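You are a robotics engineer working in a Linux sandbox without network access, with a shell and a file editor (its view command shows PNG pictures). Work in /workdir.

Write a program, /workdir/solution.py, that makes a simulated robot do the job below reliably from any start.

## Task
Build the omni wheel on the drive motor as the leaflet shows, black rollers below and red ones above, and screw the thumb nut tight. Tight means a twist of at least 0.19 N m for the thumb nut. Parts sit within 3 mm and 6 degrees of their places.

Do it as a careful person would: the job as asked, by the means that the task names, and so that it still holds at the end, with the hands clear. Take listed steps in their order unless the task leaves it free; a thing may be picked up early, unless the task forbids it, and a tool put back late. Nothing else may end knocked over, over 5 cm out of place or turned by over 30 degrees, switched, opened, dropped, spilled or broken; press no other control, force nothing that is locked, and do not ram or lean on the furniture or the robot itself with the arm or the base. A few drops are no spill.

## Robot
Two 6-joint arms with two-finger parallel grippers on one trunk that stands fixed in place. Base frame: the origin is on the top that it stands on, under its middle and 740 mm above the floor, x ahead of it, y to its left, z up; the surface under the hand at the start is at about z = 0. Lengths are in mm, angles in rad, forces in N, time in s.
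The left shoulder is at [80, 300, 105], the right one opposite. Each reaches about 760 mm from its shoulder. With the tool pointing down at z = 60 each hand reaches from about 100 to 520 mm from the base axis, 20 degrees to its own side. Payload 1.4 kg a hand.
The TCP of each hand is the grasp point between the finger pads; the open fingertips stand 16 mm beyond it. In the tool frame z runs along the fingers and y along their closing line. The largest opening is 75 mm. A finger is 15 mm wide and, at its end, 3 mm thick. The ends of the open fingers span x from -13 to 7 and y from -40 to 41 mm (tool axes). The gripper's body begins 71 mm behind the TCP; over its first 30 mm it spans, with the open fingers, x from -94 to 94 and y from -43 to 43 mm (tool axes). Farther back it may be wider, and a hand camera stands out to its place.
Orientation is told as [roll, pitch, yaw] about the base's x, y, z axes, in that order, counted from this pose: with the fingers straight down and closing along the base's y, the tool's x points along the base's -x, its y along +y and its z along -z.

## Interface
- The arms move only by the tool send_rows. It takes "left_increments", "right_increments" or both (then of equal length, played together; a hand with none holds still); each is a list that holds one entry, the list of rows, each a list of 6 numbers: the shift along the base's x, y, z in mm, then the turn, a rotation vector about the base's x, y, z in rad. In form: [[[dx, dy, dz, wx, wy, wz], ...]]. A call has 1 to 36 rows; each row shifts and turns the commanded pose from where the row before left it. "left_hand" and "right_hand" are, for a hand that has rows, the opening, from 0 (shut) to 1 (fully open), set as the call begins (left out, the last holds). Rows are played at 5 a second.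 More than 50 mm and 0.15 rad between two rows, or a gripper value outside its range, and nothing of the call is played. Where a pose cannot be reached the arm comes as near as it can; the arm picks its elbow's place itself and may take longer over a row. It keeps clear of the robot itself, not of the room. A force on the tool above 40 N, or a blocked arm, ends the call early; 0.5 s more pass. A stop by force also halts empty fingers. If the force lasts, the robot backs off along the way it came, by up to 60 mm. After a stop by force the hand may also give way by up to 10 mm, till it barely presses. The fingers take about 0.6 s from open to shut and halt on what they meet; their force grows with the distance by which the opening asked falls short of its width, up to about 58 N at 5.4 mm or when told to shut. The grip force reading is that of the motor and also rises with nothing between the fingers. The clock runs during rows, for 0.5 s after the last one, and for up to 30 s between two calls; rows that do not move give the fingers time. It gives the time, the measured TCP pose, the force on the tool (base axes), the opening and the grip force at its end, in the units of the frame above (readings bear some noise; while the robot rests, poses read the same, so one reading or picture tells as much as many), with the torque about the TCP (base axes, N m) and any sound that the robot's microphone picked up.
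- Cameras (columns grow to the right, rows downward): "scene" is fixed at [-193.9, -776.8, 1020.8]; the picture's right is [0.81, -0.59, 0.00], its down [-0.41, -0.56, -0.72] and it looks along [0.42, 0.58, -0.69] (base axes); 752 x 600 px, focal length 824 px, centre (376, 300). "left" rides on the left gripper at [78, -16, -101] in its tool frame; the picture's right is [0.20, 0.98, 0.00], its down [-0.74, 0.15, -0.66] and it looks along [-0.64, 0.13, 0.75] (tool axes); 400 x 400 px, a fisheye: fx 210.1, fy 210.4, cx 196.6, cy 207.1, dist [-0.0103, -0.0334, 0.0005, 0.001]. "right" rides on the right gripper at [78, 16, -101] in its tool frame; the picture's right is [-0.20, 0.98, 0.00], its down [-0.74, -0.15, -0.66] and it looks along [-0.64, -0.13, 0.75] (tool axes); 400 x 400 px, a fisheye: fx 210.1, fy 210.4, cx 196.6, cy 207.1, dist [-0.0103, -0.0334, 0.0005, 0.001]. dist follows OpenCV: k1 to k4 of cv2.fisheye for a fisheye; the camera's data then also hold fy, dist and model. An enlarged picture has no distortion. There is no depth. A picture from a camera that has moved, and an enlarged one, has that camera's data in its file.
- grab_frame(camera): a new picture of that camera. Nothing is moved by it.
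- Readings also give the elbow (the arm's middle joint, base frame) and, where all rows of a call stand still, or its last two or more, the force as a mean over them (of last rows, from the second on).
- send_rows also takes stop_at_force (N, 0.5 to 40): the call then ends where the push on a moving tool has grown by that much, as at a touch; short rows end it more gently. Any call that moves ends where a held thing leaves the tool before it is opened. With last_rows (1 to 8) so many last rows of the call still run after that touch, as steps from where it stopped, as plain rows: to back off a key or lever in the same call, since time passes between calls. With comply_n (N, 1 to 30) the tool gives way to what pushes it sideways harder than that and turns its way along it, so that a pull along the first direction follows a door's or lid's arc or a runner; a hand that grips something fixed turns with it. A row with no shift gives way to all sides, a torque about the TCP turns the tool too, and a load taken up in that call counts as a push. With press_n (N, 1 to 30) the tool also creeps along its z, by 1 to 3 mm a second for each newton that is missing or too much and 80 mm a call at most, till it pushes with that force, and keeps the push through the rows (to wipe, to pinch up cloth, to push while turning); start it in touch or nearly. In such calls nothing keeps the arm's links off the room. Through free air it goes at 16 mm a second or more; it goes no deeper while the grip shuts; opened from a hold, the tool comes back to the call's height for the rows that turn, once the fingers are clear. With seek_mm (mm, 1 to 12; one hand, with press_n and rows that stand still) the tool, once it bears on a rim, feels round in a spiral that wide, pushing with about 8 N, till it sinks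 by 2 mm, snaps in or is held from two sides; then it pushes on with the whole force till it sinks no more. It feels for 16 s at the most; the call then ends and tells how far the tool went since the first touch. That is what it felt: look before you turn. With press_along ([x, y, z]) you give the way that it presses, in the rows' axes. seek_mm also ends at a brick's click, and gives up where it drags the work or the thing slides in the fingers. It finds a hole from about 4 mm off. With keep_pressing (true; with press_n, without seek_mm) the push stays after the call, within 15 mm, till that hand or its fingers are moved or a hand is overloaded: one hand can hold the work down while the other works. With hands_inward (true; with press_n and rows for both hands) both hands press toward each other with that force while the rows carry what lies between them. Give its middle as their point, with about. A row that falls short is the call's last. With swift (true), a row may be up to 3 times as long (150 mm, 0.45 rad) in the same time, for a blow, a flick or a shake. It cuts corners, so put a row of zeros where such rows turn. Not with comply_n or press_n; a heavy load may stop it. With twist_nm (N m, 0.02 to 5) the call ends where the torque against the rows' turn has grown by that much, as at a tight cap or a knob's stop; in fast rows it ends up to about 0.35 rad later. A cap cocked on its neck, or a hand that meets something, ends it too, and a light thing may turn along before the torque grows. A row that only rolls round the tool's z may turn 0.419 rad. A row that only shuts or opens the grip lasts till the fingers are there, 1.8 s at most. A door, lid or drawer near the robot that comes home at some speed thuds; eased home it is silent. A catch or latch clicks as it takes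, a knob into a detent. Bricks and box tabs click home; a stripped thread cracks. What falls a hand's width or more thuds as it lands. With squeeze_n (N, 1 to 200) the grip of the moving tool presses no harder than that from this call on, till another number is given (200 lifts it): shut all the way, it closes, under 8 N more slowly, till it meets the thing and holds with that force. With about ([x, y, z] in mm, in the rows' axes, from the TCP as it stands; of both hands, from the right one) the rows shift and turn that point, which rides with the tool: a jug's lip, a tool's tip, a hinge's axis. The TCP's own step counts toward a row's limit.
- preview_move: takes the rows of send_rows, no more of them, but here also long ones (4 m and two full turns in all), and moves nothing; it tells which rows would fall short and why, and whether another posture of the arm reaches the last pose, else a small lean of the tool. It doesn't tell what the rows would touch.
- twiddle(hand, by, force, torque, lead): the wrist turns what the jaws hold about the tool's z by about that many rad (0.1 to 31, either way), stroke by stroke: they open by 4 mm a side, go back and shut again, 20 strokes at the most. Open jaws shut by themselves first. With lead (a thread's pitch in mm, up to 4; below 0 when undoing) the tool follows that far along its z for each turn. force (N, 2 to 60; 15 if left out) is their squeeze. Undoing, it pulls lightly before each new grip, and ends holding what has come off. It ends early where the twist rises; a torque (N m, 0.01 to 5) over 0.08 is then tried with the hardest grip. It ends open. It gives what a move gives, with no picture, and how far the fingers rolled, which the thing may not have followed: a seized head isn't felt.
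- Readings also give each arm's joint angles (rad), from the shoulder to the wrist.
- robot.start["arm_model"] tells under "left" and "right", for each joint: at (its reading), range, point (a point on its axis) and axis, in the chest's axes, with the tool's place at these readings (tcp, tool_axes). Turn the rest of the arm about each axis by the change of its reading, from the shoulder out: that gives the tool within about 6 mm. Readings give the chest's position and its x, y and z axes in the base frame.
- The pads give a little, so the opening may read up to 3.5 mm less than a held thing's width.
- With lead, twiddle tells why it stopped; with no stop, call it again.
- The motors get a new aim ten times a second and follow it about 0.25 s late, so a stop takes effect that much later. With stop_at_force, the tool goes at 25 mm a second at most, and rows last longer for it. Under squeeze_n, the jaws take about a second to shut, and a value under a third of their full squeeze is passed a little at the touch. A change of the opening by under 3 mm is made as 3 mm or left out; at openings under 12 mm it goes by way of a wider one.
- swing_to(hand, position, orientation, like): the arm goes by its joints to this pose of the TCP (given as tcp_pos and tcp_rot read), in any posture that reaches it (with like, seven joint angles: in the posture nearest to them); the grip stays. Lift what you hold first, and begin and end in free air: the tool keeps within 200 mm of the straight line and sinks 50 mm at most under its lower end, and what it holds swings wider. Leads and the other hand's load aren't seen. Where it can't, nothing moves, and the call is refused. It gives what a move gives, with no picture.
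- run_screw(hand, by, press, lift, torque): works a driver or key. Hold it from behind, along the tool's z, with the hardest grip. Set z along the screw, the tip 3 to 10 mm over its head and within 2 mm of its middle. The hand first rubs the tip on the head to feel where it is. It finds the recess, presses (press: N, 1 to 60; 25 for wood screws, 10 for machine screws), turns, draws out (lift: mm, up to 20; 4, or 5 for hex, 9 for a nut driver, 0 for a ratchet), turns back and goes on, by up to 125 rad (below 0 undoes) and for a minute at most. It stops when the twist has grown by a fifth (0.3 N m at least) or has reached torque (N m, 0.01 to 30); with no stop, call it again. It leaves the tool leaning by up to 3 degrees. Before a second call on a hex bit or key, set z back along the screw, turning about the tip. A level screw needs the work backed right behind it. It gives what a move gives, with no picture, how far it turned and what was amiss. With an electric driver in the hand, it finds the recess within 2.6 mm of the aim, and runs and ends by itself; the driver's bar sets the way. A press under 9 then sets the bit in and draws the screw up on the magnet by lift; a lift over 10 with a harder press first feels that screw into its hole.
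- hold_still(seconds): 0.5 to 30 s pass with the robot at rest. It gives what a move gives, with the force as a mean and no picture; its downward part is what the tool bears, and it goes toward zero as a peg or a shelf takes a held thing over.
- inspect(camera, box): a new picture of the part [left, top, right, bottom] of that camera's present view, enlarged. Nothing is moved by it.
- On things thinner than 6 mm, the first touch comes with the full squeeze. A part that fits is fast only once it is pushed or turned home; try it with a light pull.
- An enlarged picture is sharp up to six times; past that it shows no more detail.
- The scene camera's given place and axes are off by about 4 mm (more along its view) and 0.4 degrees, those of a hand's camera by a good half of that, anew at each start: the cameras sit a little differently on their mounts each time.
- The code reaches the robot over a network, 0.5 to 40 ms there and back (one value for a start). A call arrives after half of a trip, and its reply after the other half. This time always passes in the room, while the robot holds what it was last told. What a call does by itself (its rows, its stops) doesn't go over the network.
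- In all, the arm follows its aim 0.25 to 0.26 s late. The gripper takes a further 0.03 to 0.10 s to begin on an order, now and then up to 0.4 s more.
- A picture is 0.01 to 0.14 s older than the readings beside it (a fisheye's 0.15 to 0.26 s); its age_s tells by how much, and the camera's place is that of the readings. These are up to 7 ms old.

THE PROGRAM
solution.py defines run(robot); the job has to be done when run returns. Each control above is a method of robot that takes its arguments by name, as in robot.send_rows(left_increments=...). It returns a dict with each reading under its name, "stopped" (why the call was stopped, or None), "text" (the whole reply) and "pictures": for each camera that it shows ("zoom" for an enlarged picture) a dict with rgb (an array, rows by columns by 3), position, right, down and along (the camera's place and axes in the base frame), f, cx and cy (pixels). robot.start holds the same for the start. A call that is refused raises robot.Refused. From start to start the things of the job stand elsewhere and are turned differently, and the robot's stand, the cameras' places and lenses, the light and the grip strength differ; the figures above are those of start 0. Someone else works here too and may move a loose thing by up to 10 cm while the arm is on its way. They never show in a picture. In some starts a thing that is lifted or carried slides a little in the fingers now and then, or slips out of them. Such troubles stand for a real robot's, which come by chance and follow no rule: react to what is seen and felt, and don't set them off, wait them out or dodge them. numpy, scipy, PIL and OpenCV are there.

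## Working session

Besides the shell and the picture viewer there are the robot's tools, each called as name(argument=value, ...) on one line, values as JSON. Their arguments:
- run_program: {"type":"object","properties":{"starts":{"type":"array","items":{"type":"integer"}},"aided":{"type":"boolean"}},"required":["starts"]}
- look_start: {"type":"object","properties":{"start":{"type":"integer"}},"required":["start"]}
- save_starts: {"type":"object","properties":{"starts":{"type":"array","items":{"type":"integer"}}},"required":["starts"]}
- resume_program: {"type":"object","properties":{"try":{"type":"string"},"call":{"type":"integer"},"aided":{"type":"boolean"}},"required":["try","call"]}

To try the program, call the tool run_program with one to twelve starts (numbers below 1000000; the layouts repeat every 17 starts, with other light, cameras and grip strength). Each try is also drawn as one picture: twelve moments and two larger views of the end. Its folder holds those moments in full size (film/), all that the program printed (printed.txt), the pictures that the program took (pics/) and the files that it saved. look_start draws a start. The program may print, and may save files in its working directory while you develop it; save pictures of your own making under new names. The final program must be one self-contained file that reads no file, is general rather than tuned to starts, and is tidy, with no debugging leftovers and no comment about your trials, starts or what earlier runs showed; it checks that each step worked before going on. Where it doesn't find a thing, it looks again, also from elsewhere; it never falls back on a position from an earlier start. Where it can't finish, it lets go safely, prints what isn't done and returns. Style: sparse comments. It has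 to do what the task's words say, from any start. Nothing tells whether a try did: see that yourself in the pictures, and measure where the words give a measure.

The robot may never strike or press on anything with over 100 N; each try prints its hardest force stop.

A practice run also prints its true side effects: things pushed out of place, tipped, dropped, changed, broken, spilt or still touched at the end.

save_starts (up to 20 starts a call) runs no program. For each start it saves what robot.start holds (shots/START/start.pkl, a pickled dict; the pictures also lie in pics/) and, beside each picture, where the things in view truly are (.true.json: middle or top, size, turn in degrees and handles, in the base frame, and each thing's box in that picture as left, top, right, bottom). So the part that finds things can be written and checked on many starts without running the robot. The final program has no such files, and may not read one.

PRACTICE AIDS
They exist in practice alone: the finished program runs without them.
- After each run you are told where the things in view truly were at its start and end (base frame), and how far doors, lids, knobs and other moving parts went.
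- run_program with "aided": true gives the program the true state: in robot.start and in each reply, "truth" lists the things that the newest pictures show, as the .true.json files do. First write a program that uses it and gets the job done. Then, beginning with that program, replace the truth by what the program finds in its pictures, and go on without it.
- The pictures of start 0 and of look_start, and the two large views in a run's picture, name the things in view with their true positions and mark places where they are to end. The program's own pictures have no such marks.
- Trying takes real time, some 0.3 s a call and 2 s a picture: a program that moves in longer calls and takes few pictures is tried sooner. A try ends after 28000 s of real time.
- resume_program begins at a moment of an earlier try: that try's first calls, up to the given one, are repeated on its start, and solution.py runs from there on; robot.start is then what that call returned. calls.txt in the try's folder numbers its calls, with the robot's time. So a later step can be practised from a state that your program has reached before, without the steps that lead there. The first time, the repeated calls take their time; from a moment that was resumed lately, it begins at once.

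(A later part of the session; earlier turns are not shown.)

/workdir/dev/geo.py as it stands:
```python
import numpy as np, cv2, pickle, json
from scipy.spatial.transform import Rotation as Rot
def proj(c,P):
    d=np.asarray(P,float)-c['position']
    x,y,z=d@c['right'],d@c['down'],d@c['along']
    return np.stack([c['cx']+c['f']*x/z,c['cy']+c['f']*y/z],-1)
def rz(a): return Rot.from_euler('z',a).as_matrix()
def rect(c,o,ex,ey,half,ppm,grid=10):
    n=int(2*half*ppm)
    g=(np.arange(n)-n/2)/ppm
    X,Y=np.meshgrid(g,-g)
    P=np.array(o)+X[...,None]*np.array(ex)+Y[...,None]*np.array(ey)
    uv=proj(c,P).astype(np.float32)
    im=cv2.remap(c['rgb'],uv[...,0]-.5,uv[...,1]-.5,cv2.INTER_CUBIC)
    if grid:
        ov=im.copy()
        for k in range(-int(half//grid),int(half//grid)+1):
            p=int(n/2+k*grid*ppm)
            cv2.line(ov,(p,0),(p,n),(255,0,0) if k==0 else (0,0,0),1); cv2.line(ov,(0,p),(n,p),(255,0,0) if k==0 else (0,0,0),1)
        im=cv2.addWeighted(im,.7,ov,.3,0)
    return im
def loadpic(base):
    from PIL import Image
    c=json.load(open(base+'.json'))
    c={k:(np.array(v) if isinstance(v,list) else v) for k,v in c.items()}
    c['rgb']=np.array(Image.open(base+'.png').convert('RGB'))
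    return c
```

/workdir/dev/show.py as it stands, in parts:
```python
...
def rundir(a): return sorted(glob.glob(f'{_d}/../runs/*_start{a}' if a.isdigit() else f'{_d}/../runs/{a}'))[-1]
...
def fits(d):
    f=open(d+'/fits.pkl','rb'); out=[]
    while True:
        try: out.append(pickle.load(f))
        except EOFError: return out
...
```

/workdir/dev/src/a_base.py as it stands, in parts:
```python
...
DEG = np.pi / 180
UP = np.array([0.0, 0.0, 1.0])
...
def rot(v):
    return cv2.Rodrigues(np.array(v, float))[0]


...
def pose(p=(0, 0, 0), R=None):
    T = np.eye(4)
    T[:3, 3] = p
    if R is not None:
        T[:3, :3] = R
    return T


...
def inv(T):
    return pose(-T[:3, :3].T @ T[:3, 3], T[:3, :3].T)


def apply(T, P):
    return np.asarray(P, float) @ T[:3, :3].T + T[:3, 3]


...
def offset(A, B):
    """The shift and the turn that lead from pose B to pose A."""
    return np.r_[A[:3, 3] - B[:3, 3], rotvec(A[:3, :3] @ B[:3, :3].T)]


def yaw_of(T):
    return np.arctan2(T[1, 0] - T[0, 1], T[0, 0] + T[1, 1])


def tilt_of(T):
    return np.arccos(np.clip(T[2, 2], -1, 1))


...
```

```bash
cd /workdir/dev; cat src/d_kin.py src/e_robot.py src/f_plan.py
```

```text
# ---------------------------------------------------------------- kinematics

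def turns(axis, angles):
    return Rotation.from_rotvec(np.outer(angles, np.eye(3)[axis])).as_matrix()


class Chain:
    """One arm: base yaw, three pitch joints, wrist yaw and roll. Works on arrays of postures and poses."""

    def __init__(self, model, chest):
        self.used = [i for i, axis in enumerate(model["axis"]) if np.any(axis)]
        self.low, self.high = np.array(model["range"])[self.used].T
        self.zero = np.array([0, 0, 0, 0, np.pi / 2, 0])
        points, axes, T = [], [], chest
        for k, straight in zip(self.used, self.zero):
            p, a = np.array(model["point"][k]), unit(model["axis"][k])
            points.append(apply(T, p))
            axes.append(T[:3, :3] @ a)
            R = rot(a * (straight - model["at"][k]))
            T = T @ pose(p - R @ p, R)
        self.sign = np.sign(np.array(axes)[range(6), [2, 1, 1, 1, 0, 2]])
        self.foot = points[0] * [1, 1, 0]
        wrist = np.array([points[5][0], points[5][1], points[4][2]])
        self.links = np.diff([self.foot, points[1], points[2], points[3], wrist, apply(T, model["tcp"])], axis=0)

    def frames(self, q):
        """The tool's poses and the places of shoulder, elbow, wrist joint, wrist centre and TCP."""
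        a = (np.atleast_2d(q) - self.zero) * self.sign
        stages = [turns(2, a[:, 0])]
        for k in (1, 2, 3):
            stages.append(stages[-1] @ turns(1, a[:, k]))
        stages.append(stages[-1] @ turns(0, a[:, 4]) @ turns(2, a[:, 5]))
        points = self.foot + np.cumsum([R @ link for R, link in zip(stages, self.links)], 0).swapaxes(0, 1)
        T = np.tile(np.eye(4), (len(a), 1, 1))
        T[:, :3, :3], T[:, :3, 3] = stages[-1], points[:, -1]
        return (T, points) if np.ndim(q) == 2 else (T[0], points[0])

    def forward(self, q):
        return self.frames(q)[0]

    def solve(self, poses):
        """Joint angles, without regard to the limits; a pose out of reach gets a stretched elbow."""
        T = np.reshape(poses, (-1, 4, 4))
        w = T[:, :3, 3] - T[:, :3, :3] @ self.links[4] - self.foot
        heading = np.arctan2(w[:, 1], w[:, 0])
        M = turns(2, -heading) @ T[:, :3, :3]
        pitch = wrap(np.arctan2(M[:, 0, 2], M[:, 2, 2]) - 2) + 2
        shoulder, upper, fore, last = (complex(z, x) for x, _, z in self.links[:4])
        d = w[:, 2] + 1j * norm(w[:, :2]) - shoulder - last * np.exp(1j * pitch)
        bend = np.arccos(np.clip((abs(d) ** 2 - abs(upper) ** 2 - abs(fore) ** 2) / (2 * abs(upper * fore)), -1, 1))
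        elbow = bend - np.angle(fore / upper)
        lift = np.angle(d / (upper + fore * np.exp(1j * elbow)))
        a = np.c_[heading, lift, elbow, pitch - lift - elbow, -np.arcsin(np.clip(M[:, 1, 2], -1, 1)),
                  np.arctan2(M[:, 1, 0], M[:, 1, 1])]
        q = a * self.sign + self.zero
        return q if np.ndim(poses) == 3 else q[0]

    def slack(self, q):
        """The least room to a joint limit, or to an elbow that is all but stretched."""
        return np.minimum(np.minimum(q - self.low, self.high - q).min(-1), (q[..., 2] - 0.5) / 2)


# ---------------------------------------------------------------- the robot

class Setback(Exception):
    """A step did not go as meant; the work is looked over and the step begun anew."""


class Camera:
    def __init__(self, robot, name):
        self.robot, self.name = robot, name
        self.lens = View(robot.start["pictures"][name])
        self.first = View(robot.start["pictures"][name])
        self.fix = np.eye(4)

    def view(self, data):
        view = View(data, self.lens.tint)
        view.T = view.T @ self.fix
        return view

    def whole(self):
        return self.view(self.robot.grab_frame(camera=self.name)["pictures"][self.name])

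    def zoom(self, P, margin=6.0):
        """An enlarged picture that holds the points, with a margin in mm."""
        lens = self.lens
        d = apply(inv(lens.T), P)
        flat = np.clip(d[:, :2] / np.maximum(d[:, 2:], 1), -1.1, 1.1)
        middle = (flat.min(0) + flat.max(0)) / 2
        half = max(np.ptp(flat, axis=0).max() / 2 + margin / max(d[:, 2].mean(), 60), 0.08 * lens.size[1] / lens.f[0])
        (u0, v0), (u1, v1) = lens.project(apply(lens.T, [[*middle - [half, 0], 1], [*middle + [half, 0], 1]]))
        tall = 8 if lens.k is not None else half * lens.f[0]
        corners = np.clip([u0, (v0 + v1) / 2 - tall, u1, (v0 + v1) / 2 + tall], 0, np.tile(lens.size, 2))
        if (corners[2:] - corners[:2]).min() < 12:
            return self.whole()
        return self.view(self.robot.inspect(camera=self.name, box=[int(c) for c in corners.round()])["pictures"]["zoom"])


LAG = np.array([7, 19, 18, 18, 15, 18]) * 1e-3
SAG = np.array([0, 1, 4, 1, 0, 0]) * 1e-3
MIRROR = np.diag([1.0, -1.0, 1.0, 1.0])


def hand_parts(T, gap):
    side = pose([0, gap / 2, 0])
    return [(FINGER, T @ side), (FINGER, T @ MIRROR @ side), (PALM, T)]


def hand_points(gap, fine=True):
    P = FINGER.skin(8)
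    if fine:
        P = np.r_[P, FINGER.skin(2)[FINGER.skin(2)[:, 2] > -5], FINGER.skin(3)[FINGER.skin(3)[:, 0] > -40]]
    P = P + [0, gap / 2, 0]
    return np.r_[P, P * [1, -1, 1], PALM.skin(10 if fine else 20), FITTINGS.skin(15)]


class Arm:
    """Drives one arm by its joints, allowing for the lag that friction causes in each of them."""

    def __init__(self, robot, side):
        self.robot, self.side, self.camera = robot, side, Camera(robot, side)
        chest = pose(robot.start["chest position"], np.array(robot.start["chest axes"], float).T)
        self.chain = Chain(robot.start["arm_model"][side], chest)
        self.mount = np.eye(4)
        self.read(robot.start)
        self.mount = inv(self.T) @ self.camera.first.T
        self.aim = self.T
        self.read(robot.start)

    def read(self, reply):
        R = Rotation.from_euler("xyz", reply[self.side + "_tcp_rot"]).as_matrix() @ DOWN
        self.T = pose(reply[self.side + "_tcp_pos"], R)
        self.q = self.chain.solve(self.T)
        self.gap = reply[self.side + "_finger_gap"]
        self.reply = reply
        self.camera.lens.T = self.T @ self.mount

    def parts(self):
        return hand_parts(self.T, self.gap)

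    def calibrate(self):
        """Finds where the camera truly sits, from where it sees the open fingertips."""
        fingers = hand_parts(np.eye(4), self.gap)[:2]
        tips = np.concatenate([apply(self.T @ L, FINGER.points[FINGER.points[:, 2] > -10]) for _, L in fingers])
        found = fit([self.camera.zoom(tips, 9)], fingers, self.T, (self.T, spread(4, 0.1)), (), (24, 12, 6, 4))
        if found.score > 0.5:
            mount = inv(found.T) @ self.T @ self.mount
            self.camera.fix = self.camera.fix @ inv(self.mount) @ mount
            self.mount = mount
            self.read(self.reply)
        return found.score > 0.5

    def play(self, postures, gap=None, **options):
        rows = []
        for T in self.chain.forward(np.clip(np.array(postures) - SAG, self.chain.low + 0.004, self.chain.high - 0.004)):
            d = offset(T, self.aim)
            n = int(max(norm(d[:3]) / 48, norm(d[3:]) / 0.145)) + 1
            rows += [(d / n).tolist()] * n
            self.aim = T
        if gap is not None:
            options[self.side + "_hand"] = float(np.clip(gap / 75, 0, 1))
        for k in range(0, len(rows), 36):
            self.read(self.robot.send_rows(**{self.side + "_increments": [rows[k:k + 36]]}, **options))
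            if self.reply["stopped"]:
                self.aim = self.T
                raise Setback(self.reply["stopped"])

    def follow(self, path, step=30.0, gap=None, extra=0.0):
        """Goes through the postures, then takes the push off the joints so that they stay where they are."""
        postures = []
        for a, b in zip([self.q, *path], path):
            d = offset(*self.chain.forward(np.array([b, a])))
            n = int(max(norm(d[:3]), 250 * norm(d[3:]), 250 * np.abs(b - a).max()) / step) + 1
            push = (LAG + extra) * np.clip((b - a) / 0.002, -1, 1)
            postures += list(np.linspace(a, b, n + 1)[1:] + push)
        self.play(postures + [postures[-1]] * 2 + [path[-1]] * 2, gap)

    def eased(self, T, room=0.04):
        """The posture for a pose, with the tool leaning outward as far as the wrist needs it."""
        side = np.cross(unit((T[:3, 3] - self.chain.foot) * [1, 1, 0]), UP)
        q = self.chain.solve(np.array([nudged(T, np.r_[0, 0, 0, side * a]) for a in np.arange(0, 1.2, 0.02)]))
        slack = self.chain.slack(q)
        return q[np.argmax(np.minimum(slack, room))]

    def line(self, T, start=None):
        """Postures along the straight way to a pose."""
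        start = self.T if start is None else start
        d = offset(T, start)
        n = int(max(norm(d[:3]), 100 * norm(d[3:])) / 25) + 1
        return [self.eased(nudged(start, d * (k + 1) / n)) for k in range(n)]

    def glide(self, T, step=15.0, gap=None):
        self.follow(self.line(T), step, gap)

    def grip(self, gap, rows=5, **options):
        self.play([self.q] * rows, gap, **options)

    def raised(self, q, dz):
        """The posture with the TCP so much higher, by the shoulder alone."""
        shoulder, *_, tcp = self.chain.frames(q)[1]
        d = tcp - shoulder
        return q - np.eye(6)[1] * (np.arcsin(np.clip((d[2] + dz) / norm(d), -1, 1)) - np.arcsin(d[2] / norm(d)))


# ---------------------------------------------------------------- planning

PLATES = {"white": (80.0, 12.0, 0.0), "blue": (92.0, 28.0, np.pi / 4), "yellow": (120.0, 7.0, np.pi / 4)}
ROLLERS = {"black": "white", "red": "blue"}
PIN_DEPTH = 3.5


def seats(plate):
    """The rollers' places in a plate, in its own frame."""
    _, thick, gaps = PLATES[plate]
    return [upright([0, 0, 0], gaps + q) @ upright([SEAT_RADIUS, 0, thick - PIN_DEPTH], np.pi / 2) for q in QUARTERS]


def turned(axis, angle):
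    return pose(R=rot(np.eye(3)[axis] * angle))


def pinch(pitch, depth):
    """The pitched tool with its lowest corner so deep under the origin, and the fingers centred at that level."""
    R = rot([0, -pitch, 0]) @ DOWN
    P = FINGER.skin(1)[FINGER.skin(1)[:, 2] > -8] @ R.T
    level = P[:, 2].min() + depth
    x = P[P[:, 2] < level, 0]
    return pose([-(x.min() + x.max()) / 2, 0, -level], R)


@functools.lru_cache(None)
def grips(name):
    """The ways to hold a part, as (cost, tool in the part's frame), and the turns that leave the part the same."""
    if name in PLATES:
        _, thick, gaps = PLATES[name]
        ways = [(((a - 15) / 20) ** 2, upright([0, 0, thick], gaps) @ pinch(a * DEG, min(thick - 1, 10)))
                for a in range(0, 56, 5)]
        return ways, [(0.0, turned(2, q)) for q in QUARTERS]
    if name == "nut":
        ways = [(((a - 10) / 20) ** 2, pose([0, 0, 16]) @ pinch(a * DEG, 11)) for a in range(0, 56, 5)]
        return ways, [(0.0, turned(2, a * DEG)) for a in range(0, 360, 15)]
    ways = [(((a - 8) / 22) ** 2 + (x / 5) ** 2, pose([x, 0, 0], rot([0, -a * DEG, 0]) @ DOWN) @ pose([2, 0, -10]))
            for a in range(-25, 51, 5) for x in (0, -5, 5)]
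    return ways, [((a / 22) ** 2, turned(2, flip) @ turned(0, a * DEG)) for a in range(-35, 36, 5) for flip in (0, np.pi)]


class Thing:
    def __init__(self, name, T):
        self.name, self.shape, self.T = name, SHAPES[name], T

    @property
    def place(self):
        return self.T[:3, 3]

    @property
    def part(self):
        return self.shape, self.T


class Room:
    """How much room the hand has among some (shape, pose) parts near a spot."""

    def __init__(self, parts, spot):
        large = [SHAPES[name] for name in ("leaflet", "mast")]
        near = [apply(T, s.skin(2)) for s, T in parts if s not in large and norm(T[:2, 3] - spot[:2]) < 260]
        far = [apply(T, s.skin(12)) for s, T in parts if s in large]
        self.near, self.far = (cKDTree(np.concatenate(P + [[[0, 0, -999]]]), balanced_tree=False) for P in (near, far))

    def around(self, T, gap):
        P = apply(T, hand_points(gap))
        rough = apply(T, hand_points(gap, False))
        return min(self.near.query(P, distance_upper_bound=4)[0].min(), P[:, 2].min() + 4,
                   self.far.query(rough, distance_upper_bound=28)[0].min() / 7, 4.0)


def best_hold(arm, X, tool, turns_, room, gap, rises=(0,), bound=np.inf):
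    """The cheapest of the alike tool poses at a part's pose X: (cost, the turn chosen)."""
    poses = np.array([X @ S @ tool for _, S in turns_])
    slack = np.min([arm.chain.slack(arm.chain.solve(pose(z * UP) @ poses)) for z in rises], 0)
    costs = np.array([c for c, _ in turns_]) + (np.maximum(0.22 - slack, 0) / 0.11) ** 2
    best = bound, None
    for i in np.argsort(costs):
        if costs[i] >= best[0]:
            break
        if slack[i] > 0.03:
            free = room.around(poses[i], gap)
            cost = costs[i] + ((4 - free) / 1.1) ** 2
            if free > 0.8 and cost < best[0]:
                best = cost, turns_[i][1]
    return best


def route(arm, goal, parts, load=None):
    """Postures that lead to the goal, over or around the parts."""
    chain = arm.chain
    tree = cKDTree(np.concatenate([apply(T, s.skin(8)) for s, T in parts]))
    body = hand_points(arm.gap, False)[::2]
    if load is not None:
        body = np.r_[body, apply(load[1], load[0].skin(10))]

    def room(q):
        T, joints = chain.frames(q)
        hand = np.einsum("nij,pj->npi", T[:, :3, :3], body) + T[:, None, :3, 3]
        links = np.concatenate([np.linspace(joints[:, k], joints[:, k + 1], 7, axis=1) for k in range(3)], 1)[:, 3:]
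        return np.min([tree.query(hand, distance_upper_bound=35)[0].min(1), hand[..., 2].min(1) + 10,
                       tree.query(links, distance_upper_bound=80)[0].min(1) - 45, np.full(len(q), 35)], 0)

    def over(q, z, radius):
        T = chain.forward(q)
        out = (T[:3, 3] - chain.foot) * [1, 1, 0]
        return arm.eased(shifted(T, max(z - T[2, 3], 0) * UP - unit(out) * max(norm(out) - radius, 0)))

    @functools.lru_cache(None)
    def leg(a, b):
        q = np.linspace(a, b, int(np.abs(np.subtract(a, b)).max() / 0.04) + 2)
        tcp, free = chain.forward(q)[:, :3, 3], room(q)
        steps = norm(np.diff(tcp, axis=0)) + 40 * norm(np.diff(q, axis=0))
        return steps @ (1 + ((35 - free[1:]) / 7) ** 2 + 500 * (free[1:] < least))

    least = min(8, 0.8 * room(np.array([arm.q, goal])).min())
    stops = [[tuple(over(q, z, r)) for z, r in itertools.product((0, 110, 200, 280, 360), (900, 260, 160))
              if z > 150 or r > 500] for q in (arm.q, goal)]
    ways = [(tuple(arm.q), a, b, tuple(goal)) for k, a in enumerate(stops[0]) for b in (stops[1][0], stops[1][k])]
    ways += [(tuple(arm.q), tuple(arm.q), b, tuple(goal)) for b in stops[1]]
    way = min(ways, key=lambda w: sum(leg(a, b) for a, b in zip(w, w[1:])))
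    if sum(leg(a, b) for a, b in zip(way, way[1:])) > 15000:
        raise Setback("no free way for the " + arm.side + " arm")
    return [np.array(b) for a, b in zip(way, way[1:]) if np.abs(np.subtract(a, b)).max() > 0.002] or [goal]
```

```bash
cd /workdir/dev; cat exp/dbg.py exp/e8.py show.py lib.py build.py; grep -h '^M ' ../runs/013_start*/log.txt
```

```text
import pickle, time
np.set_printoptions(precision=1,suppress=True,linewidth=170)
_LOG=open('log.txt','w'); _N=[0]; _V=[]
def log(*a):
    print(*[('%.2f'%x if isinstance(x,(float,np.floating)) else x) for x in a],file=_LOG,flush=True)
def o6(x): return np.r_[x[:3],np.array(x[3:])/DEG]
_view0=Camera.view
def _view(self,data):
    v=_view0(self,data); v.n=_N[0]; _N[0]+=1
    pickle.dump((v.rgb,v.T,v.f,v.c,v.tint,v.k),open('v%03d.pkl'%v.n,'wb')); return v
Camera.view=_view
_fit0=fit
def _nm(s): return next((n for n,x in SHAPES.items() if x is s),'FINGER' if s is FINGER else 'PALM')
def fit(views,parts,T,prior=None,blockers=(),reaches=(16,8,4),limit=400):
    f=_fit0(views,parts,T,prior,blockers,reaches,limit)
    if limit>=400:
        ns=[getattr(v,'n',-1) for v in views]
        pickle.dump((ns,[(_nm(s),L) for s,L in parts],T,prior,[(_nm(s),L) for s,L in blockers],reaches,f.T,f.score),_FITS); _FITS.flush()
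        log('  fit',ns,_nm(parts[0][0]),'s',f.score,'n',f.count,'d',o6(offset(f.T,T)))
    return f
_FITS=open('fits.pkl','wb')
NAMES={'drive':'motor','white':'white','blue':'blue','yellow':'yellow','black':'black','red':'red','thumb':'nut','round':'block','wheel':'leaflet','roller':'rack'}
def tpose(t):
    n=NAMES[t['name'].split()[0]]; c=np.array(t['centre'],float)
    if n not in('black','red'): c[2]-=t['size'][2]/2
    if n in('motor','rack','leaflet','block'): c[2]=0
    return n,upright(c,t['yaw']*DEG)
def tell(robot,side,*names):
    r=robot.grab_frame(camera=side)
    log('TRUTH',*[(t['name'].split()[0],t['centre'],t['yaw'],t['tilt']) for t in r['truth'] if NAMES[t['name'].split()[0]] in names])
WIDE=np.r_[ring(62,0,8),ring(62,20,8)]
def run(robot):
    arms={h:Arm(robot,h) for h in('left','right')}
    things=[Thing(*tpose(t)) for t in robot.start['truth']]+[Thing('mast',np.eye(4))]
    get=lambda n:next(t for t in things if t.name==n)
    arm=arms['left']; log('calib',arm.calibrate(),arm.camera.fix[:3,3])
    motor=get('motor'); wheel=[(motor.shape,np.eye(4))]
    for name in ('white','blue','yellow'):
        th=get(name); z0,thick,_=PLATES[name]; ways,turns_=grips(name)
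        parts=[t.part for t in things if t is not motor]+[(s,motor.T@L) for s,L in wheel]
        r1,r2=Room(parts,th.place),Room(parts,motor.place); best=(np.inf,)
        for c,G in ways:
            a,S1=best_hold(arm,th.T,G,turns_,r1,54,(0,25)); b,S2=best_hold(arm,motor.T@pose(z0*UP),G,turns_,r2,44,(0,130-z0))
            if S1 is not None and S2 is not None and a+b+c<best[0]: best=(a+b+c,G,S1,S2)
        c,G,S1,S2=best; log(name,'plan',c,'pitch',np.arccos(-G[2,2])/DEG)
        arm.follow(route(arm,arm.eased(shifted(th.T@S1@G,60*UP)),parts),gap=54)
        v=arm.camera.whole()
        f=max((lock_on(v,name,T,arm.parts()) for T in hunt(v,name,th.place,70,2)),key=lambda f:f.score)
        X=f.T@turned(2,np.round((yaw_of(th.T@S1)-yaw_of(f.T))/(np.pi/2))*np.pi/2)
        def see(X,k=spread(4,2)):
            return fit([arm.camera.zoom(apply(X,ring(58,thick/2,8)),8)],[(th.shape,np.eye(4))],X,(X,k),arm.parts()).T
        X=see(X,spread(8,5))
        for h in (22,0,0,0,0):
            goal=shifted(X@G,h*X[:3,2]); e=offset(goal,arm.T); log('pick h',h,o6(e))
            if norm(e[:3])<1 and norm(e[3:])<2*DEG: break
            arm.glide(goal); X=see(X)
        arm.grip(0,6); log('gap',arm.gap,arm.reply['left_grasp_force'])
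        X=see(X,spread(3,4)); H=inv(arm.T)@X; log('held',o6(offset(inv(H),G)))
        arm.glide(shifted(arm.T,45*UP)); X=see(arm.T@H,spread(3,4)); H=inv(arm.T)@X; log('lifted',o6(offset(inv(H),G)),arm.gap)
        things.remove(th); parts=[t.part for t in things if t is not motor]+[(s,motor.T@L) for s,L in wheel]
        arm.follow(route(arm,arm.raised(arm.chain.solve(motor.T@pose(128*UP)@S2@inv(H)),40),parts,(th.shape,H)),22)
        v=arm.camera.whole(); bl=lambda:arm.parts()+[(th.shape,arm.T@H)]
        f=max((lock_on(v,'motor',T,bl(),wheel[1:]) for T in hunt(v,'motor',motor.place,70,2)),key=lambda f:f.score)
        A=pose([0,0,124]); Y=f.T@turned(2,np.round((yaw_of(motor.T)-yaw_of(f.T))/np.pi)*np.pi)@A
        anch=[(s,inv(A)@L) for s,L in wheel]
        def both(Y,H,wide):
            X=arm.T@H
            vs=[arm.camera.zoom(np.r_[apply(X,ring(40,thick/2,8)),apply(Y,ring(40,-58,8))],6)]
            if wide: vs.append(arm.camera.zoom(apply(Y,np.r_[ring(80,-120,8),ring(10,20,4)]),6))
            X=fit(vs[:1],[(th.shape,np.eye(4))],X,(X,spread(1.5,2)),arm.parts()+[(s,Y@L) for s,L in anch],(8,4)).T
            H=inv(arm.T)@X
            return fit(vs,anch,Y,(Y,spread(4,1.2)),arm.parts()+[(th.shape,X)]).T,H
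        Y,H=both(Y,H,True)
        rng=np.random.default_rng(1)
        q=arm.raised(arm.chain.solve(Y@pose(4*UP)@S2@inv(H)),24); arm.follow([q],8); Y,H=both(Y,H,False)
        home=(inv(Y)@arm.T@H)[:3,3]; rec=[]
        def jac(j):
            p=lambda q:(arm.chain.forward(q)@H)[:3,3]
            return np.array([(p(arm.q+1e-3*np.eye(6)[i])-p(arm.q))/1e-3 for i in j]).T
        bias=np.zeros(6)
        for trial in range(15):
            m='ABC'[trial%3]; goal=home+np.r_[rng.uniform(-2.5,2.5,2),0]; errs=[]
            for k in range(3):
                e=apply(Y,goal)-(arm.T@H)[:3,3]; dq=np.zeros(6); q0=arm.q; errs.append(norm(e[:2]))
                if m=='C': dq[[3,4]]=np.linalg.solve(jac([3,4])[:2],e[:2])
                else: dq[:3]=np.linalg.solve(jac([0,1,2]),e)
                if m=='B':
                    A=lambda i:np.r_[LAG[:3]+np.array([7,9,9])*1e-3*(1-i/4.),0,0,0]*[1,1,-1,1,1,1]*(-1)**i
                    arm.play([q0+dq+bias+A(i) for i in range(8) for _ in (0,1)]+[q0+dq+bias]*2)
                    bias[:3]+=.4*(q0+dq-arm.q)[:3]
                else: arm.follow([q0+dq])
                Y0=Y; Y,H=both(Y,H,False)
                rec.append((m,q0,dq,arm.q,Y0,Y,H))
            e=apply(Y,goal)-(arm.T@H)[:3,3]; log('M',m,np.array(errs+[norm(e[:2])]),e[2])
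        pickle.dump(rec,open('rec.pkl','wb'))
        return
from lib import *
import sys,glob
def rundir(a): return sorted(glob.glob(f'{_d}/../runs/*_start{a}' if a.isdigit() else f'{_d}/../runs/{a}'))[-1]
import lib; _d=os.path.dirname(os.path.abspath(lib.__file__))
def fits(d):
    f=open(d+'/fits.pkl','rb'); out=[]
    while True:
        try: out.append(pickle.load(f))
        except EOFError: return out
SH=dict(SHAPES,FINGER=FINGER,PALM=PALM)
def getv(d,n): return mkview(*pickle.load(open(d+'/v%03d.pkl'%n,'rb')))
if __name__=='__main__':
    d=rundir(sys.argv[1]); F=fits(d); ims=[]
    for a in sys.argv[2:]:
        raw=a.endswith('r'); n=int(a.rstrip('r')); v=gam(getv(d,n),.8); im=v.rgb.copy(); last={}
        for ns,parts,T0,prior,bl,reaches,T,sc in F:
            if n in ns and not raw: last[(parts[0][0],tuple((T[:3,3]/25).round()))]=(parts,T,bl)
        for k,(parts,T,bl) in enumerate(last.values()):
            overlay(v,[(SH[s],T@L) for s,L in parts],[(SH[s],L) for s,L in bl],im=im,col=[(255,0,255),(255,120,0),(0,160,0)][k%3])
        cv2.putText(im,str(n),(4,16),0,.55,(255,0,0),2); ims.append(cv2.resize(im,(int(400*im.shape[1]/im.shape[0]),400))[:,:500])
    mont(ims,min(4,len(ims)))
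import glob, pickle, json, os, time
_d=os.path.dirname(os.path.abspath(__file__))
for _f in sorted(glob.glob(_d+'/src/[a-y]_*.py')):
    exec(compile(open(_f).read(),_f,'exec'))
from mont import mont
from geo import loadpic
np.set_printoptions(precision=2,suppress=True,linewidth=160)
def overlay(view,items,blockers=(),up=1,col=(255,0,255),im=None):
    if im is None: im=cv2.resize(view.rgb,None,fx=up,fy=up,interpolation=cv2.INTER_CUBIC)
    p,t,o,ol,c=visible_edges(view,items,blockers,1500)
    for uv,l in zip(view.project(p),ol):
        q=(uv+.5)*up-.5
        cv2.circle(im,(int(q[0]*16),int(q[1]*16)),10,col if l else (0,255,255),-1,cv2.LINE_AA,4)
    return im
I4=np.eye(4)
exec(open(_d+'/exp/common.py').read())
def rectv(view,o,ex,ey,hx,hy,ppm,gam=0.6,grid=10):
    a=(np.arange(int(2*hx*ppm))+.5)/ppm-hx; b=(np.arange(int(2*hy*ppm))+.5)/ppm-hy
    P=np.array(o,float)+a[None,:,None]*np.array(ex,float)+b[:,None,None]*np.array(ey,float)
    im=cv2.remap(view.rgb,view.project(P).astype(np.float32),None,cv2.INTER_CUBIC)
    im=(255*(im/255.)**gam).astype(np.uint8)
    if grid:
        for u in np.arange(-200,201,grid):
            for w in np.arange(-200,201,grid):
                cv2.circle(im,(int((u+hx)*ppm),int((w+hy)*ppm)),2 if (u==0 or w==0) else 1,(255,0,0) if (u==0 or w==0) else (255,255,0),-1)
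    return im
NAMES={'drive':'motor','white':'white','blue':'blue','yellow':'yellow','black':'black','red':'red','thumb':'nut','round':'block','wheel':'leaflet','roller':'rack'}
def tpose(t):
    n=NAMES[t['name'].split()[0]]; c=np.array(t['centre'],float)
    if n not in('black','red'): c[2]-=t['size'][2]/2
    if n in('motor','rack','leaflet','block'): c[2]=0
    return n,upright(c,t['yaw']*DEG)
def layout(s):
    T={}
    for c in ('scene','left','right'):
        for t in json.load(open(f'{_d}/../shots/{s}/pics/000_{c}.true.json'))['things']: T[(t['name'],tuple(t['centre']))]=t
    return [tpose(t) for t in T.values()]
def startof(s): return pickle.load(open(f'{_d}/../shots/{s}/start.pkl','rb'))
def mkview(rgb,T,f,c,tint,k=None):
    v=View.__new__(View); v.rgb=rgb; v.T=T; v.f=f; v.c=c; v.tint=tint; v.k=k; v.size=np.array(rgb.shape[1::-1]); v.smooth=cv2.GaussianBlur(rgb.astype(np.float32),(0,0),.7); return v
def gam(v,g=.6):
    import copy; w=copy.copy(v); w.rgb=(255*(v.rgb/255.)**g).astype(np.uint8); return w
import glob,sys,os
d=os.path.dirname(os.path.abspath(__file__))
files=sorted(glob.glob(d+'/src/[a-y]_*.py'))+([d+'/src/z_main.py'] if len(sys.argv)==1 else sys.argv[1:])
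open(d+'/../solution.py','w').write(''.join(open(f).read() for f in files).rstrip()+'\n')
M A [2.3 2.2 0.5 0.5] -0.14
M B [1.9 0.9 1.1 0.5] 1.12
M C [3.2 1.7 0.5 0.5] 0.89
M A [3.1 0.8 0.9 0.9] 0.10
M B [2.4 1.1 1.3 1.6] 0.47
M C [4.3 1.1 0.5 0.7] 0.18
M A [2.7 2.2 1.6 1. ] 2.59
M B [1.6 0.3 0.3 0.9] 0.56
M C [1.1 2.4 1.7 1.4] 1.14
M A [2.1 1.9 1.9 1.8] 0.44
M B [3.5 2.7 2.1 0.2] 0.01
M C [3.5 1.4 1.3 1.1] 0.55
M A [3.8 0.4 0.5 0.3] 0.29
M B [2.9 0.6 1.2 1.6] 0.51
M C [5.5 0.5 0.5 0.5] 0.83
M A [2.3 0.5 0.6 0.6] 2.54
M B [2.1 1.7 0.8 2. ] 3.20
M C [4.6 1.8 0.6 0.5] 2.10
M A [2.6 2.6 2.  2. ] 1.97
M B [2.3 0.7 0.6 1.4] 1.74
M C [3.3 0.9 0.9 0.8] 2.57
M A [2.  0.3 0.3 0.2] 2.33
M B [1.7 1.6 1.5 2. ] -3.13
M C [2.  0.6 0.4 0.3] -2.62
M A [1.1 0.6 0.6 0.6] 0.54
M B [3.3 1.9 1.7 1.5] 1.93
M C [2.2 1.1 1.  1. ] 2.46
M A [2.5 2.4 1.8 1.6] -0.13
M B [2.5 1.4 0.9 0.7] 1.69
M C [4.7 1.2 1.1 1.1] 2.77
```

```bash
cd /workdir/dev; tail -30 ../runs/013_start0/log.txt; cat ../runs/013_start0/printed.txt | tail; ls ../runs/013_start0 | tr '\n' ' '; cat > /tmp/a.py <<'E'
import sys; sys.path.insert(0,'/workdir/dev')
from show import *
for s in ('013_start0','013_start12'):
    rec=pickle.load(open(rundir(s)+'/rec.pkl','rb'))
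    for m,q0,dq,q1,Y0,Y1,H in rec:
        if m=='C': print(m,(dq*1e3)[[3,4]],((q1-q0)*1e3),'Yshift',offset(Y1,Y0)[:3],offset(Y1,Y0)[3:]/DEG)
E
python3 /tmp/a.py; python3 show.py 0 3 5 8 9 10 11 20 50
```

```text
  fit [45] motor s 0.65 n 386 d [-0.9 -0.7  0.2  0.  -0.1 -0.1]
M B [3.5 2.7 2.1 0.2] 0.01
  fit [46] white s 0.63 n 513 d [0.  0.3 0.  0.  0.1 0.1]
  fit [46] motor s 0.64 n 358 d [-0.5 -0.1  0.2 -0.1  0.1 -0. ]
  fit [47] white s 0.61 n 515 d [ 0.   0.  -0.1  0.  -0.1 -0. ]
  fit [47] motor s 0.64 n 361 d [ 0.1 -0.  -0.1 -0.   0.1 -0. ]
  fit [48] white s 0.61 n 512 d [0. 0. 0. 0. 0. 0.]
  fit [48] motor s 0.63 n 361 d [ 0.4  0.3  0.1 -0.  -0.   0.1]
M C [3.5 1.4 1.3 1.1] 0.55
  fit [49] white s 0.63 n 518 d [ 0.2  0.2 -0.1 -0.  -0.  -0.1]
  fit [49] motor s 0.64 n 383 d [-0.3 -0.  -0.4  0.1 -0.1 -0. ]
  fit [50] white s 0.57 n 527 d [ 0.  -0.  -0.2  0.1 -0.   0.1]
  fit [50] motor s 0.63 n 385 d [ 0.  -0.2 -0.1  0.1  0.  -0. ]
  fit [51] white s 0.62 n 527 d [ 0.1 -0.   0.1  0.  -0.  -0. ]
  fit [51] motor s 0.64 n 386 d [-0.2 -0.   0.1 -0.  -0.  -0. ]
M A [3.8 0.4 0.5 0.3] 0.29
  fit [52] white s 0.62 n 517 d [-0.1 -0.4  0.   0.   0.   0.1]
  fit [52] motor s 0.64 n 391 d [ 0.6 -0.   0.2  0.  -0.1  0. ]
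  fit [53] white s 0.63 n 512 d [ 0.1 -0.1  0.1 -0.  -0.  -0. ]
  fit [53] motor s 0.64 n 390 d [ 0.2  0.1  0.   0.  -0.1  0.1]
  fit [54] white s 0.61 n 513 d [ 0.   0.1 -0.   0.1  0.1 -0.1]
  fit [54] motor s 0.64 n 391 d [ 0.7  0.5 -0.1  0.  -0.   0.1]
M B [2.9 0.6 1.2 1.6] 0.51
  fit [55] white s 0.61 n 504 d [ 0.  -0.1  0.1 -0.  -0.2  0.1]
  fit [55] motor s 0.62 n 362 d [-1.  -0.6  0.1 -0.1  0.1 -0.1]
  fit [56] white s 0.58 n 503 d [-0.   0.1  0.   0.   0.   0. ]
  fit [56] motor s 0.63 n 361 d [-0.3 -0.1  0.1 -0.   0.  -0. ]
  fit [57] white s 0.62 n 502 d [ 0.   0.1 -0.  -0.   0.  -0. ]
  fit [57] motor s 0.62 n 362 d [-0.  -0.1 -0.2  0.1  0.  -0. ]
M C [5.5 0.5 0.5 0.5] 0.83
calls.txt film film.png fits.pkl log.txt pics printed.txt rec.pkl solution.py v000.pkl v001.pkl v002.pkl v003.pkl v004.pkl v005.pkl v006.pkl v007.pkl v008.pkl v009.pkl v010.pkl v011.pkl v012.pkl v013.pkl v014.pkl v015.pkl v016.pkl v017.pkl v018.pkl v019.pkl v020.pkl v021.pkl v022.pkl v023.pkl v024.pkl v025.pkl v026.pkl v027.pkl v028.pkl v029.pkl v030.pkl v031.pkl v032.pkl v033.pkl v034.pkl v035.pkl v036.pkl v037.pkl v038.pkl v039.pkl v040.pkl v041.pkl v042.pkl v043.pkl v044.pkl v045.pkl v046.pkl v047.pkl v048.pkl v049.pkl v050.pkl v051.pkl v052.pkl v053.pkl v054.pkl v055.pkl v056.pkl v057.pkl C [  1.4  -17.14] [  1.    -0.77   2.03   5.98 -16.07   1.11] Yshift [-0.25 -0.32 -0.38] [ 0.08  0.07 -0.1 ]
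C [-6.75 -2.28] [-0.32  2.14 -4.53 -1.31 -1.71 -1.24] Yshift [-0.3  -0.06  0.28] [-0.01 -0.06 -0.02]
C [-1.39 -2.19] [-1.1  -0.27  0.73 -0.24 -0.48 -1.01] Yshift [ 0.43  0.24 -0.02] [0.02 0.01 0.02]
C [-11.05  16.78] [ 1.06  0.78 -0.64 -7.59 21.47 -1.05] Yshift [-0.7  -0.19  0.62] [-0.07  0.11 -0.05]
C [-2.4  -5.39] [ 2.31 -0.01 -0.   -0.68 -3.41  0.45] Yshift [-0.52 -0.35 -0.32] [ 0.   -0.01 -0.1 ]
C [-1.99 -1.17] [ 0.77 -0.73  0.96 -5.68 -0.28  0.99] Yshift [-0.66 -0.47  0.08] [ 0.02 -0.03 -0.1 ]
C [2.34 5.32] [ 2.2   0.73 -0.81  9.89 13.01 -0.29] Yshift [-1.06 -0.82 -0.27] [-0.1  0.1 -0.1]
C [-7.05 -8.7 ] [-0.27  1.36 -2.43 -8.91 -2.73 -0.72] Yshift [-0.06  0.08  0.06] [ 0.05 -0.    0.02]
C [ 4.16 -6.84] [ 0.74 -2.46  4.48  3.4   0.49  1.25] Yshift [-0.26 -0.31 -0.36] [-0.02  0.02 -0.08]
C [-0.85 18.75] [ 1.63 -0.37  1.25 -1.6  26.29 -1.54] Yshift [-0.5  -0.09  0.16] [-0.13  0.11 -0.05]
C [-0.41 -7.29] [-0.79  0.91 -1.4   1.42 -2.18 -0.84] Yshift [ 0.08 -0.03 -0.1 ] [-0.01  0.06 -0.03]
C [-0.91 -6.9 ] [-0.73 -0.16  0.19  0.07 -0.33 -0.66] Yshift [0.36 0.31 0.08] [-0.01 -0.03  0.06]
C [-0.8  29.06] [ 1.96  1.33 -1.38  2.01 30.32 -1.32] Yshift [-1.03 -0.58  0.11] [-0.11  0.1  -0.14]
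C [-0.63 -2.81] [ 0.85 -0.02  0.02  0.01 -0.07 -0.14] Yshift [-0.27 -0.09  0.06] [-0.04  0.03 -0.03]
C [-0.55 -2.3 ] [ 0.58 -0.25  0.74 -0.56  0.26  0.52] Yshift [-0.01 -0.13 -0.19] [ 0.05  0.01 -0.03]
C [-16.53  11.45] [ -0.86  -1.17   1.66 -11.19   6.45   0.14] Yshift [ 0.19  0.2  -0.11] [-0.02  0.    0.09]
C [-6.04  5.67] [ 0.69 -0.55  0.67 -3.85  1.53 -1.76] Yshift [-0.64 -0.48 -0.12] [-0.01  0.02 -0.08]
C [-2.5   0.82] [ 1.93  0.74 -0.28 -1.05  1.67  2.46] Yshift [-0.49 -0.53  0.  ] [ 0.    0.01 -0.08]
C [11.26  8.22] [ 1.02  2.31 -2.51 15.82  5.76 -0.98] Yshift [-0.18 -0.14 -0.18] [ 0.02 -0.01 -0.07]
C [-3.17  2.55] [ 0.18  0.46 -1.39  0.96  0.08  0.16] Yshift [-0.    0.06  0.03] [-0.02 -0.01  0.01]
C [-2.85  2.66] [ 1.22 -2.75  4.34 -4.32  1.45  0.63] Yshift [-0.14 -0.15 -0.01] [ 0.01  0.01 -0.02]
C [ 5.81 -7.45] [ 2.4  -0.42  1.09  7.35 -4.85  0.81] Yshift [-0.54 -0.65 -0.3 ] [ 0.02 -0.   -0.1 ]
C [-1.27 -2.46] [ 0.09 -0.24  0.4  -0.75 -1.87 -0.01] Yshift [-0.15 -0.24 -0.04] [ 0.    0.   -0.06]
C [-1.2  -1.68] [-0.65 -0.92  1.29 -1.04 -2.21 -0.67] Yshift [ 0.18  0.34 -0.06] [-0.    0.    0.01]
C [ 7.18 -7.27] [ 3.13  0.06 -0.71 12.25 -3.49  1.93] Yshift [-0.72 -0.73 -0.29] [ 0.01  0.   -0.12]
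C [-3.4  -3.19] [ 1.04 -1.16  1.62 -2.25  1.06  0.64] Yshift [-0.13 -0.13 -0.02] [-0.01  0.01 -0.08]
C [-3.21 -2.81] [ 0.38  0.05 -0.07  0.07  0.17  0.35] Yshift [ 0.02 -0.09  0.02] [0.02 0.02 0.03]
C [ 13.17 -18.31] [  0.49  -0.08   0.36  18.3  -18.43   0.69] Yshift [-0.41 -0.19 -0.44] [ 0.08  0.07 -0.1 ]
C [-4.88 -0.07] [ 1.22  0.96 -1.73  1.28  1.57 -0.63] Yshift [-0.14 -0.19  0.11] [-0.02 -0.05  0.01]
C [-4.32 -0.24] [-0.09 -0.56  0.82 -0.87 -1.95 -0.15] Yshift [-0.14 -0.11 -0.03] [ 0.02  0.05 -0.06]
```

View /tmp/m.png

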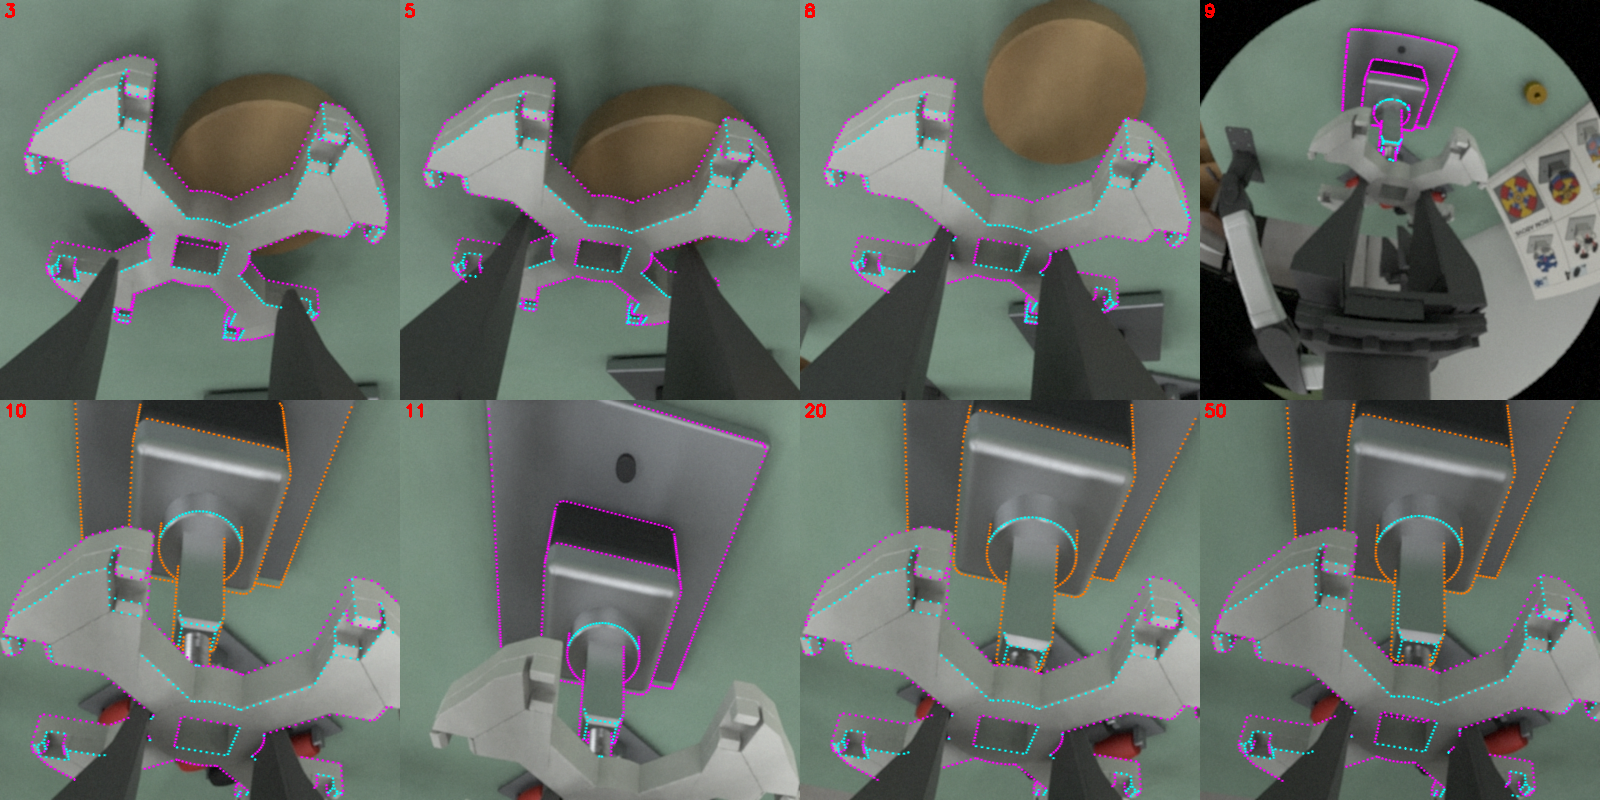

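```bash
cd /workdir/dev; ls ../runs/013_start0/film ../runs/013_start0/pics | head -30; tail -3 ../runs/013_start0/calls.txt; cat > /tmp/a.py <<'E'
import sys; sys.path.insert(0,'/workdir/dev')
from show import *
for s in ('013_start0','013_start12'):
    F=fits(rundir(s))
    X=F[-2][6]; Y=F[-1][6]
    M=Y@pose(-124*UP)
    print('X',X[:3,3],'tilt',tilt_of(X)/DEG,'M',M[:3,3],tilt_of(M)/DEG,yaw_of(M)/DEG)
    R=inv(M)@X; c=apply(R,[0,0,6]); print('rel',c, 'in base axes',rot([0,0,yaw_of(M)])@c,tilt_of(R)/DEG,yaw_of(R)/DEG)
E
python3 /tmp/a.py; ls ../runs/013_start0/pics | tail -5; ls -la ../runs/013_start0 | grep -v 'v0'
```

```text
../runs/013_start0/film:
00_0s.png
01_12s.png
02_23s.png
03_28s.png
04_42s.png
05_56s.png
06_70s.png
07_86s.png
08_99s.png
09_108s.png
10_121s.png
11_134s.png

../runs/013_start0/pics:
000_left.json
000_left.png
000_right.json
000_right.png
000_scene.json
000_scene.png
001_zoom.json
001_zoom.png
004_left.json
004_left.png
005_zoom.json
005_zoom.png
007_zoom.json
007_zoom.png
009_zoom.json
110 132.8 s inspect
111 134.3 s send_rows
112 134.3 s inspect
X [300.29 -52.27 153.23] tilt 10.683680145337386 M [303.06 -66.24   7.46] 4.020844539441202 -79.42029293072754
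rel [ -4.65  -1.77 152.35] in base axes [ -2.6    4.25 152.35] 7.467887205909322 -0.4488404872785032
X [340.61  -2.54 151.85] tilt 6.502387538937105 M [350.8  -11.41   4.09] 2.9143694287082997 60.595413536525044
rel [  0.72   6.36 154.24] in base axes [ -5.19   3.75 154.24] 3.5967382834164408 -90.27976339089163
127_zoom.png
129_zoom.json
129_zoom.png
131_zoom.json
131_zoom.png
total 28712
drwxr-xr-x  4 agent agent    4096 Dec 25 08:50 .
drwxr-xr-x 26 agent agent    4096 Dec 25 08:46 ..
-rw-r--r--  1 agent agent    2156 Jan  1  1970 calls.txt
drwxr-xr-x  2 agent agent    4096 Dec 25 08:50 film
-rw-r--r--  1 agent agent 1091787 Jan  1  1970 film.png
-rw-r--r--  1 agent agent  173072 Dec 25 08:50 fits.pkl
-rw-r--r--  1 agent agent    7462 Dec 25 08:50 log.txt
drwxr-xr-x  2 agent agent    4096 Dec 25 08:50 pics
-rw-r--r--  1 agent agent       0 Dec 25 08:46 printed.txt
-rw-r--r--  1 agent agent   22397 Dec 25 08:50 rec.pkl
-rw-r--r--  1 agent agent   44578 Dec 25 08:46 solution.py
```

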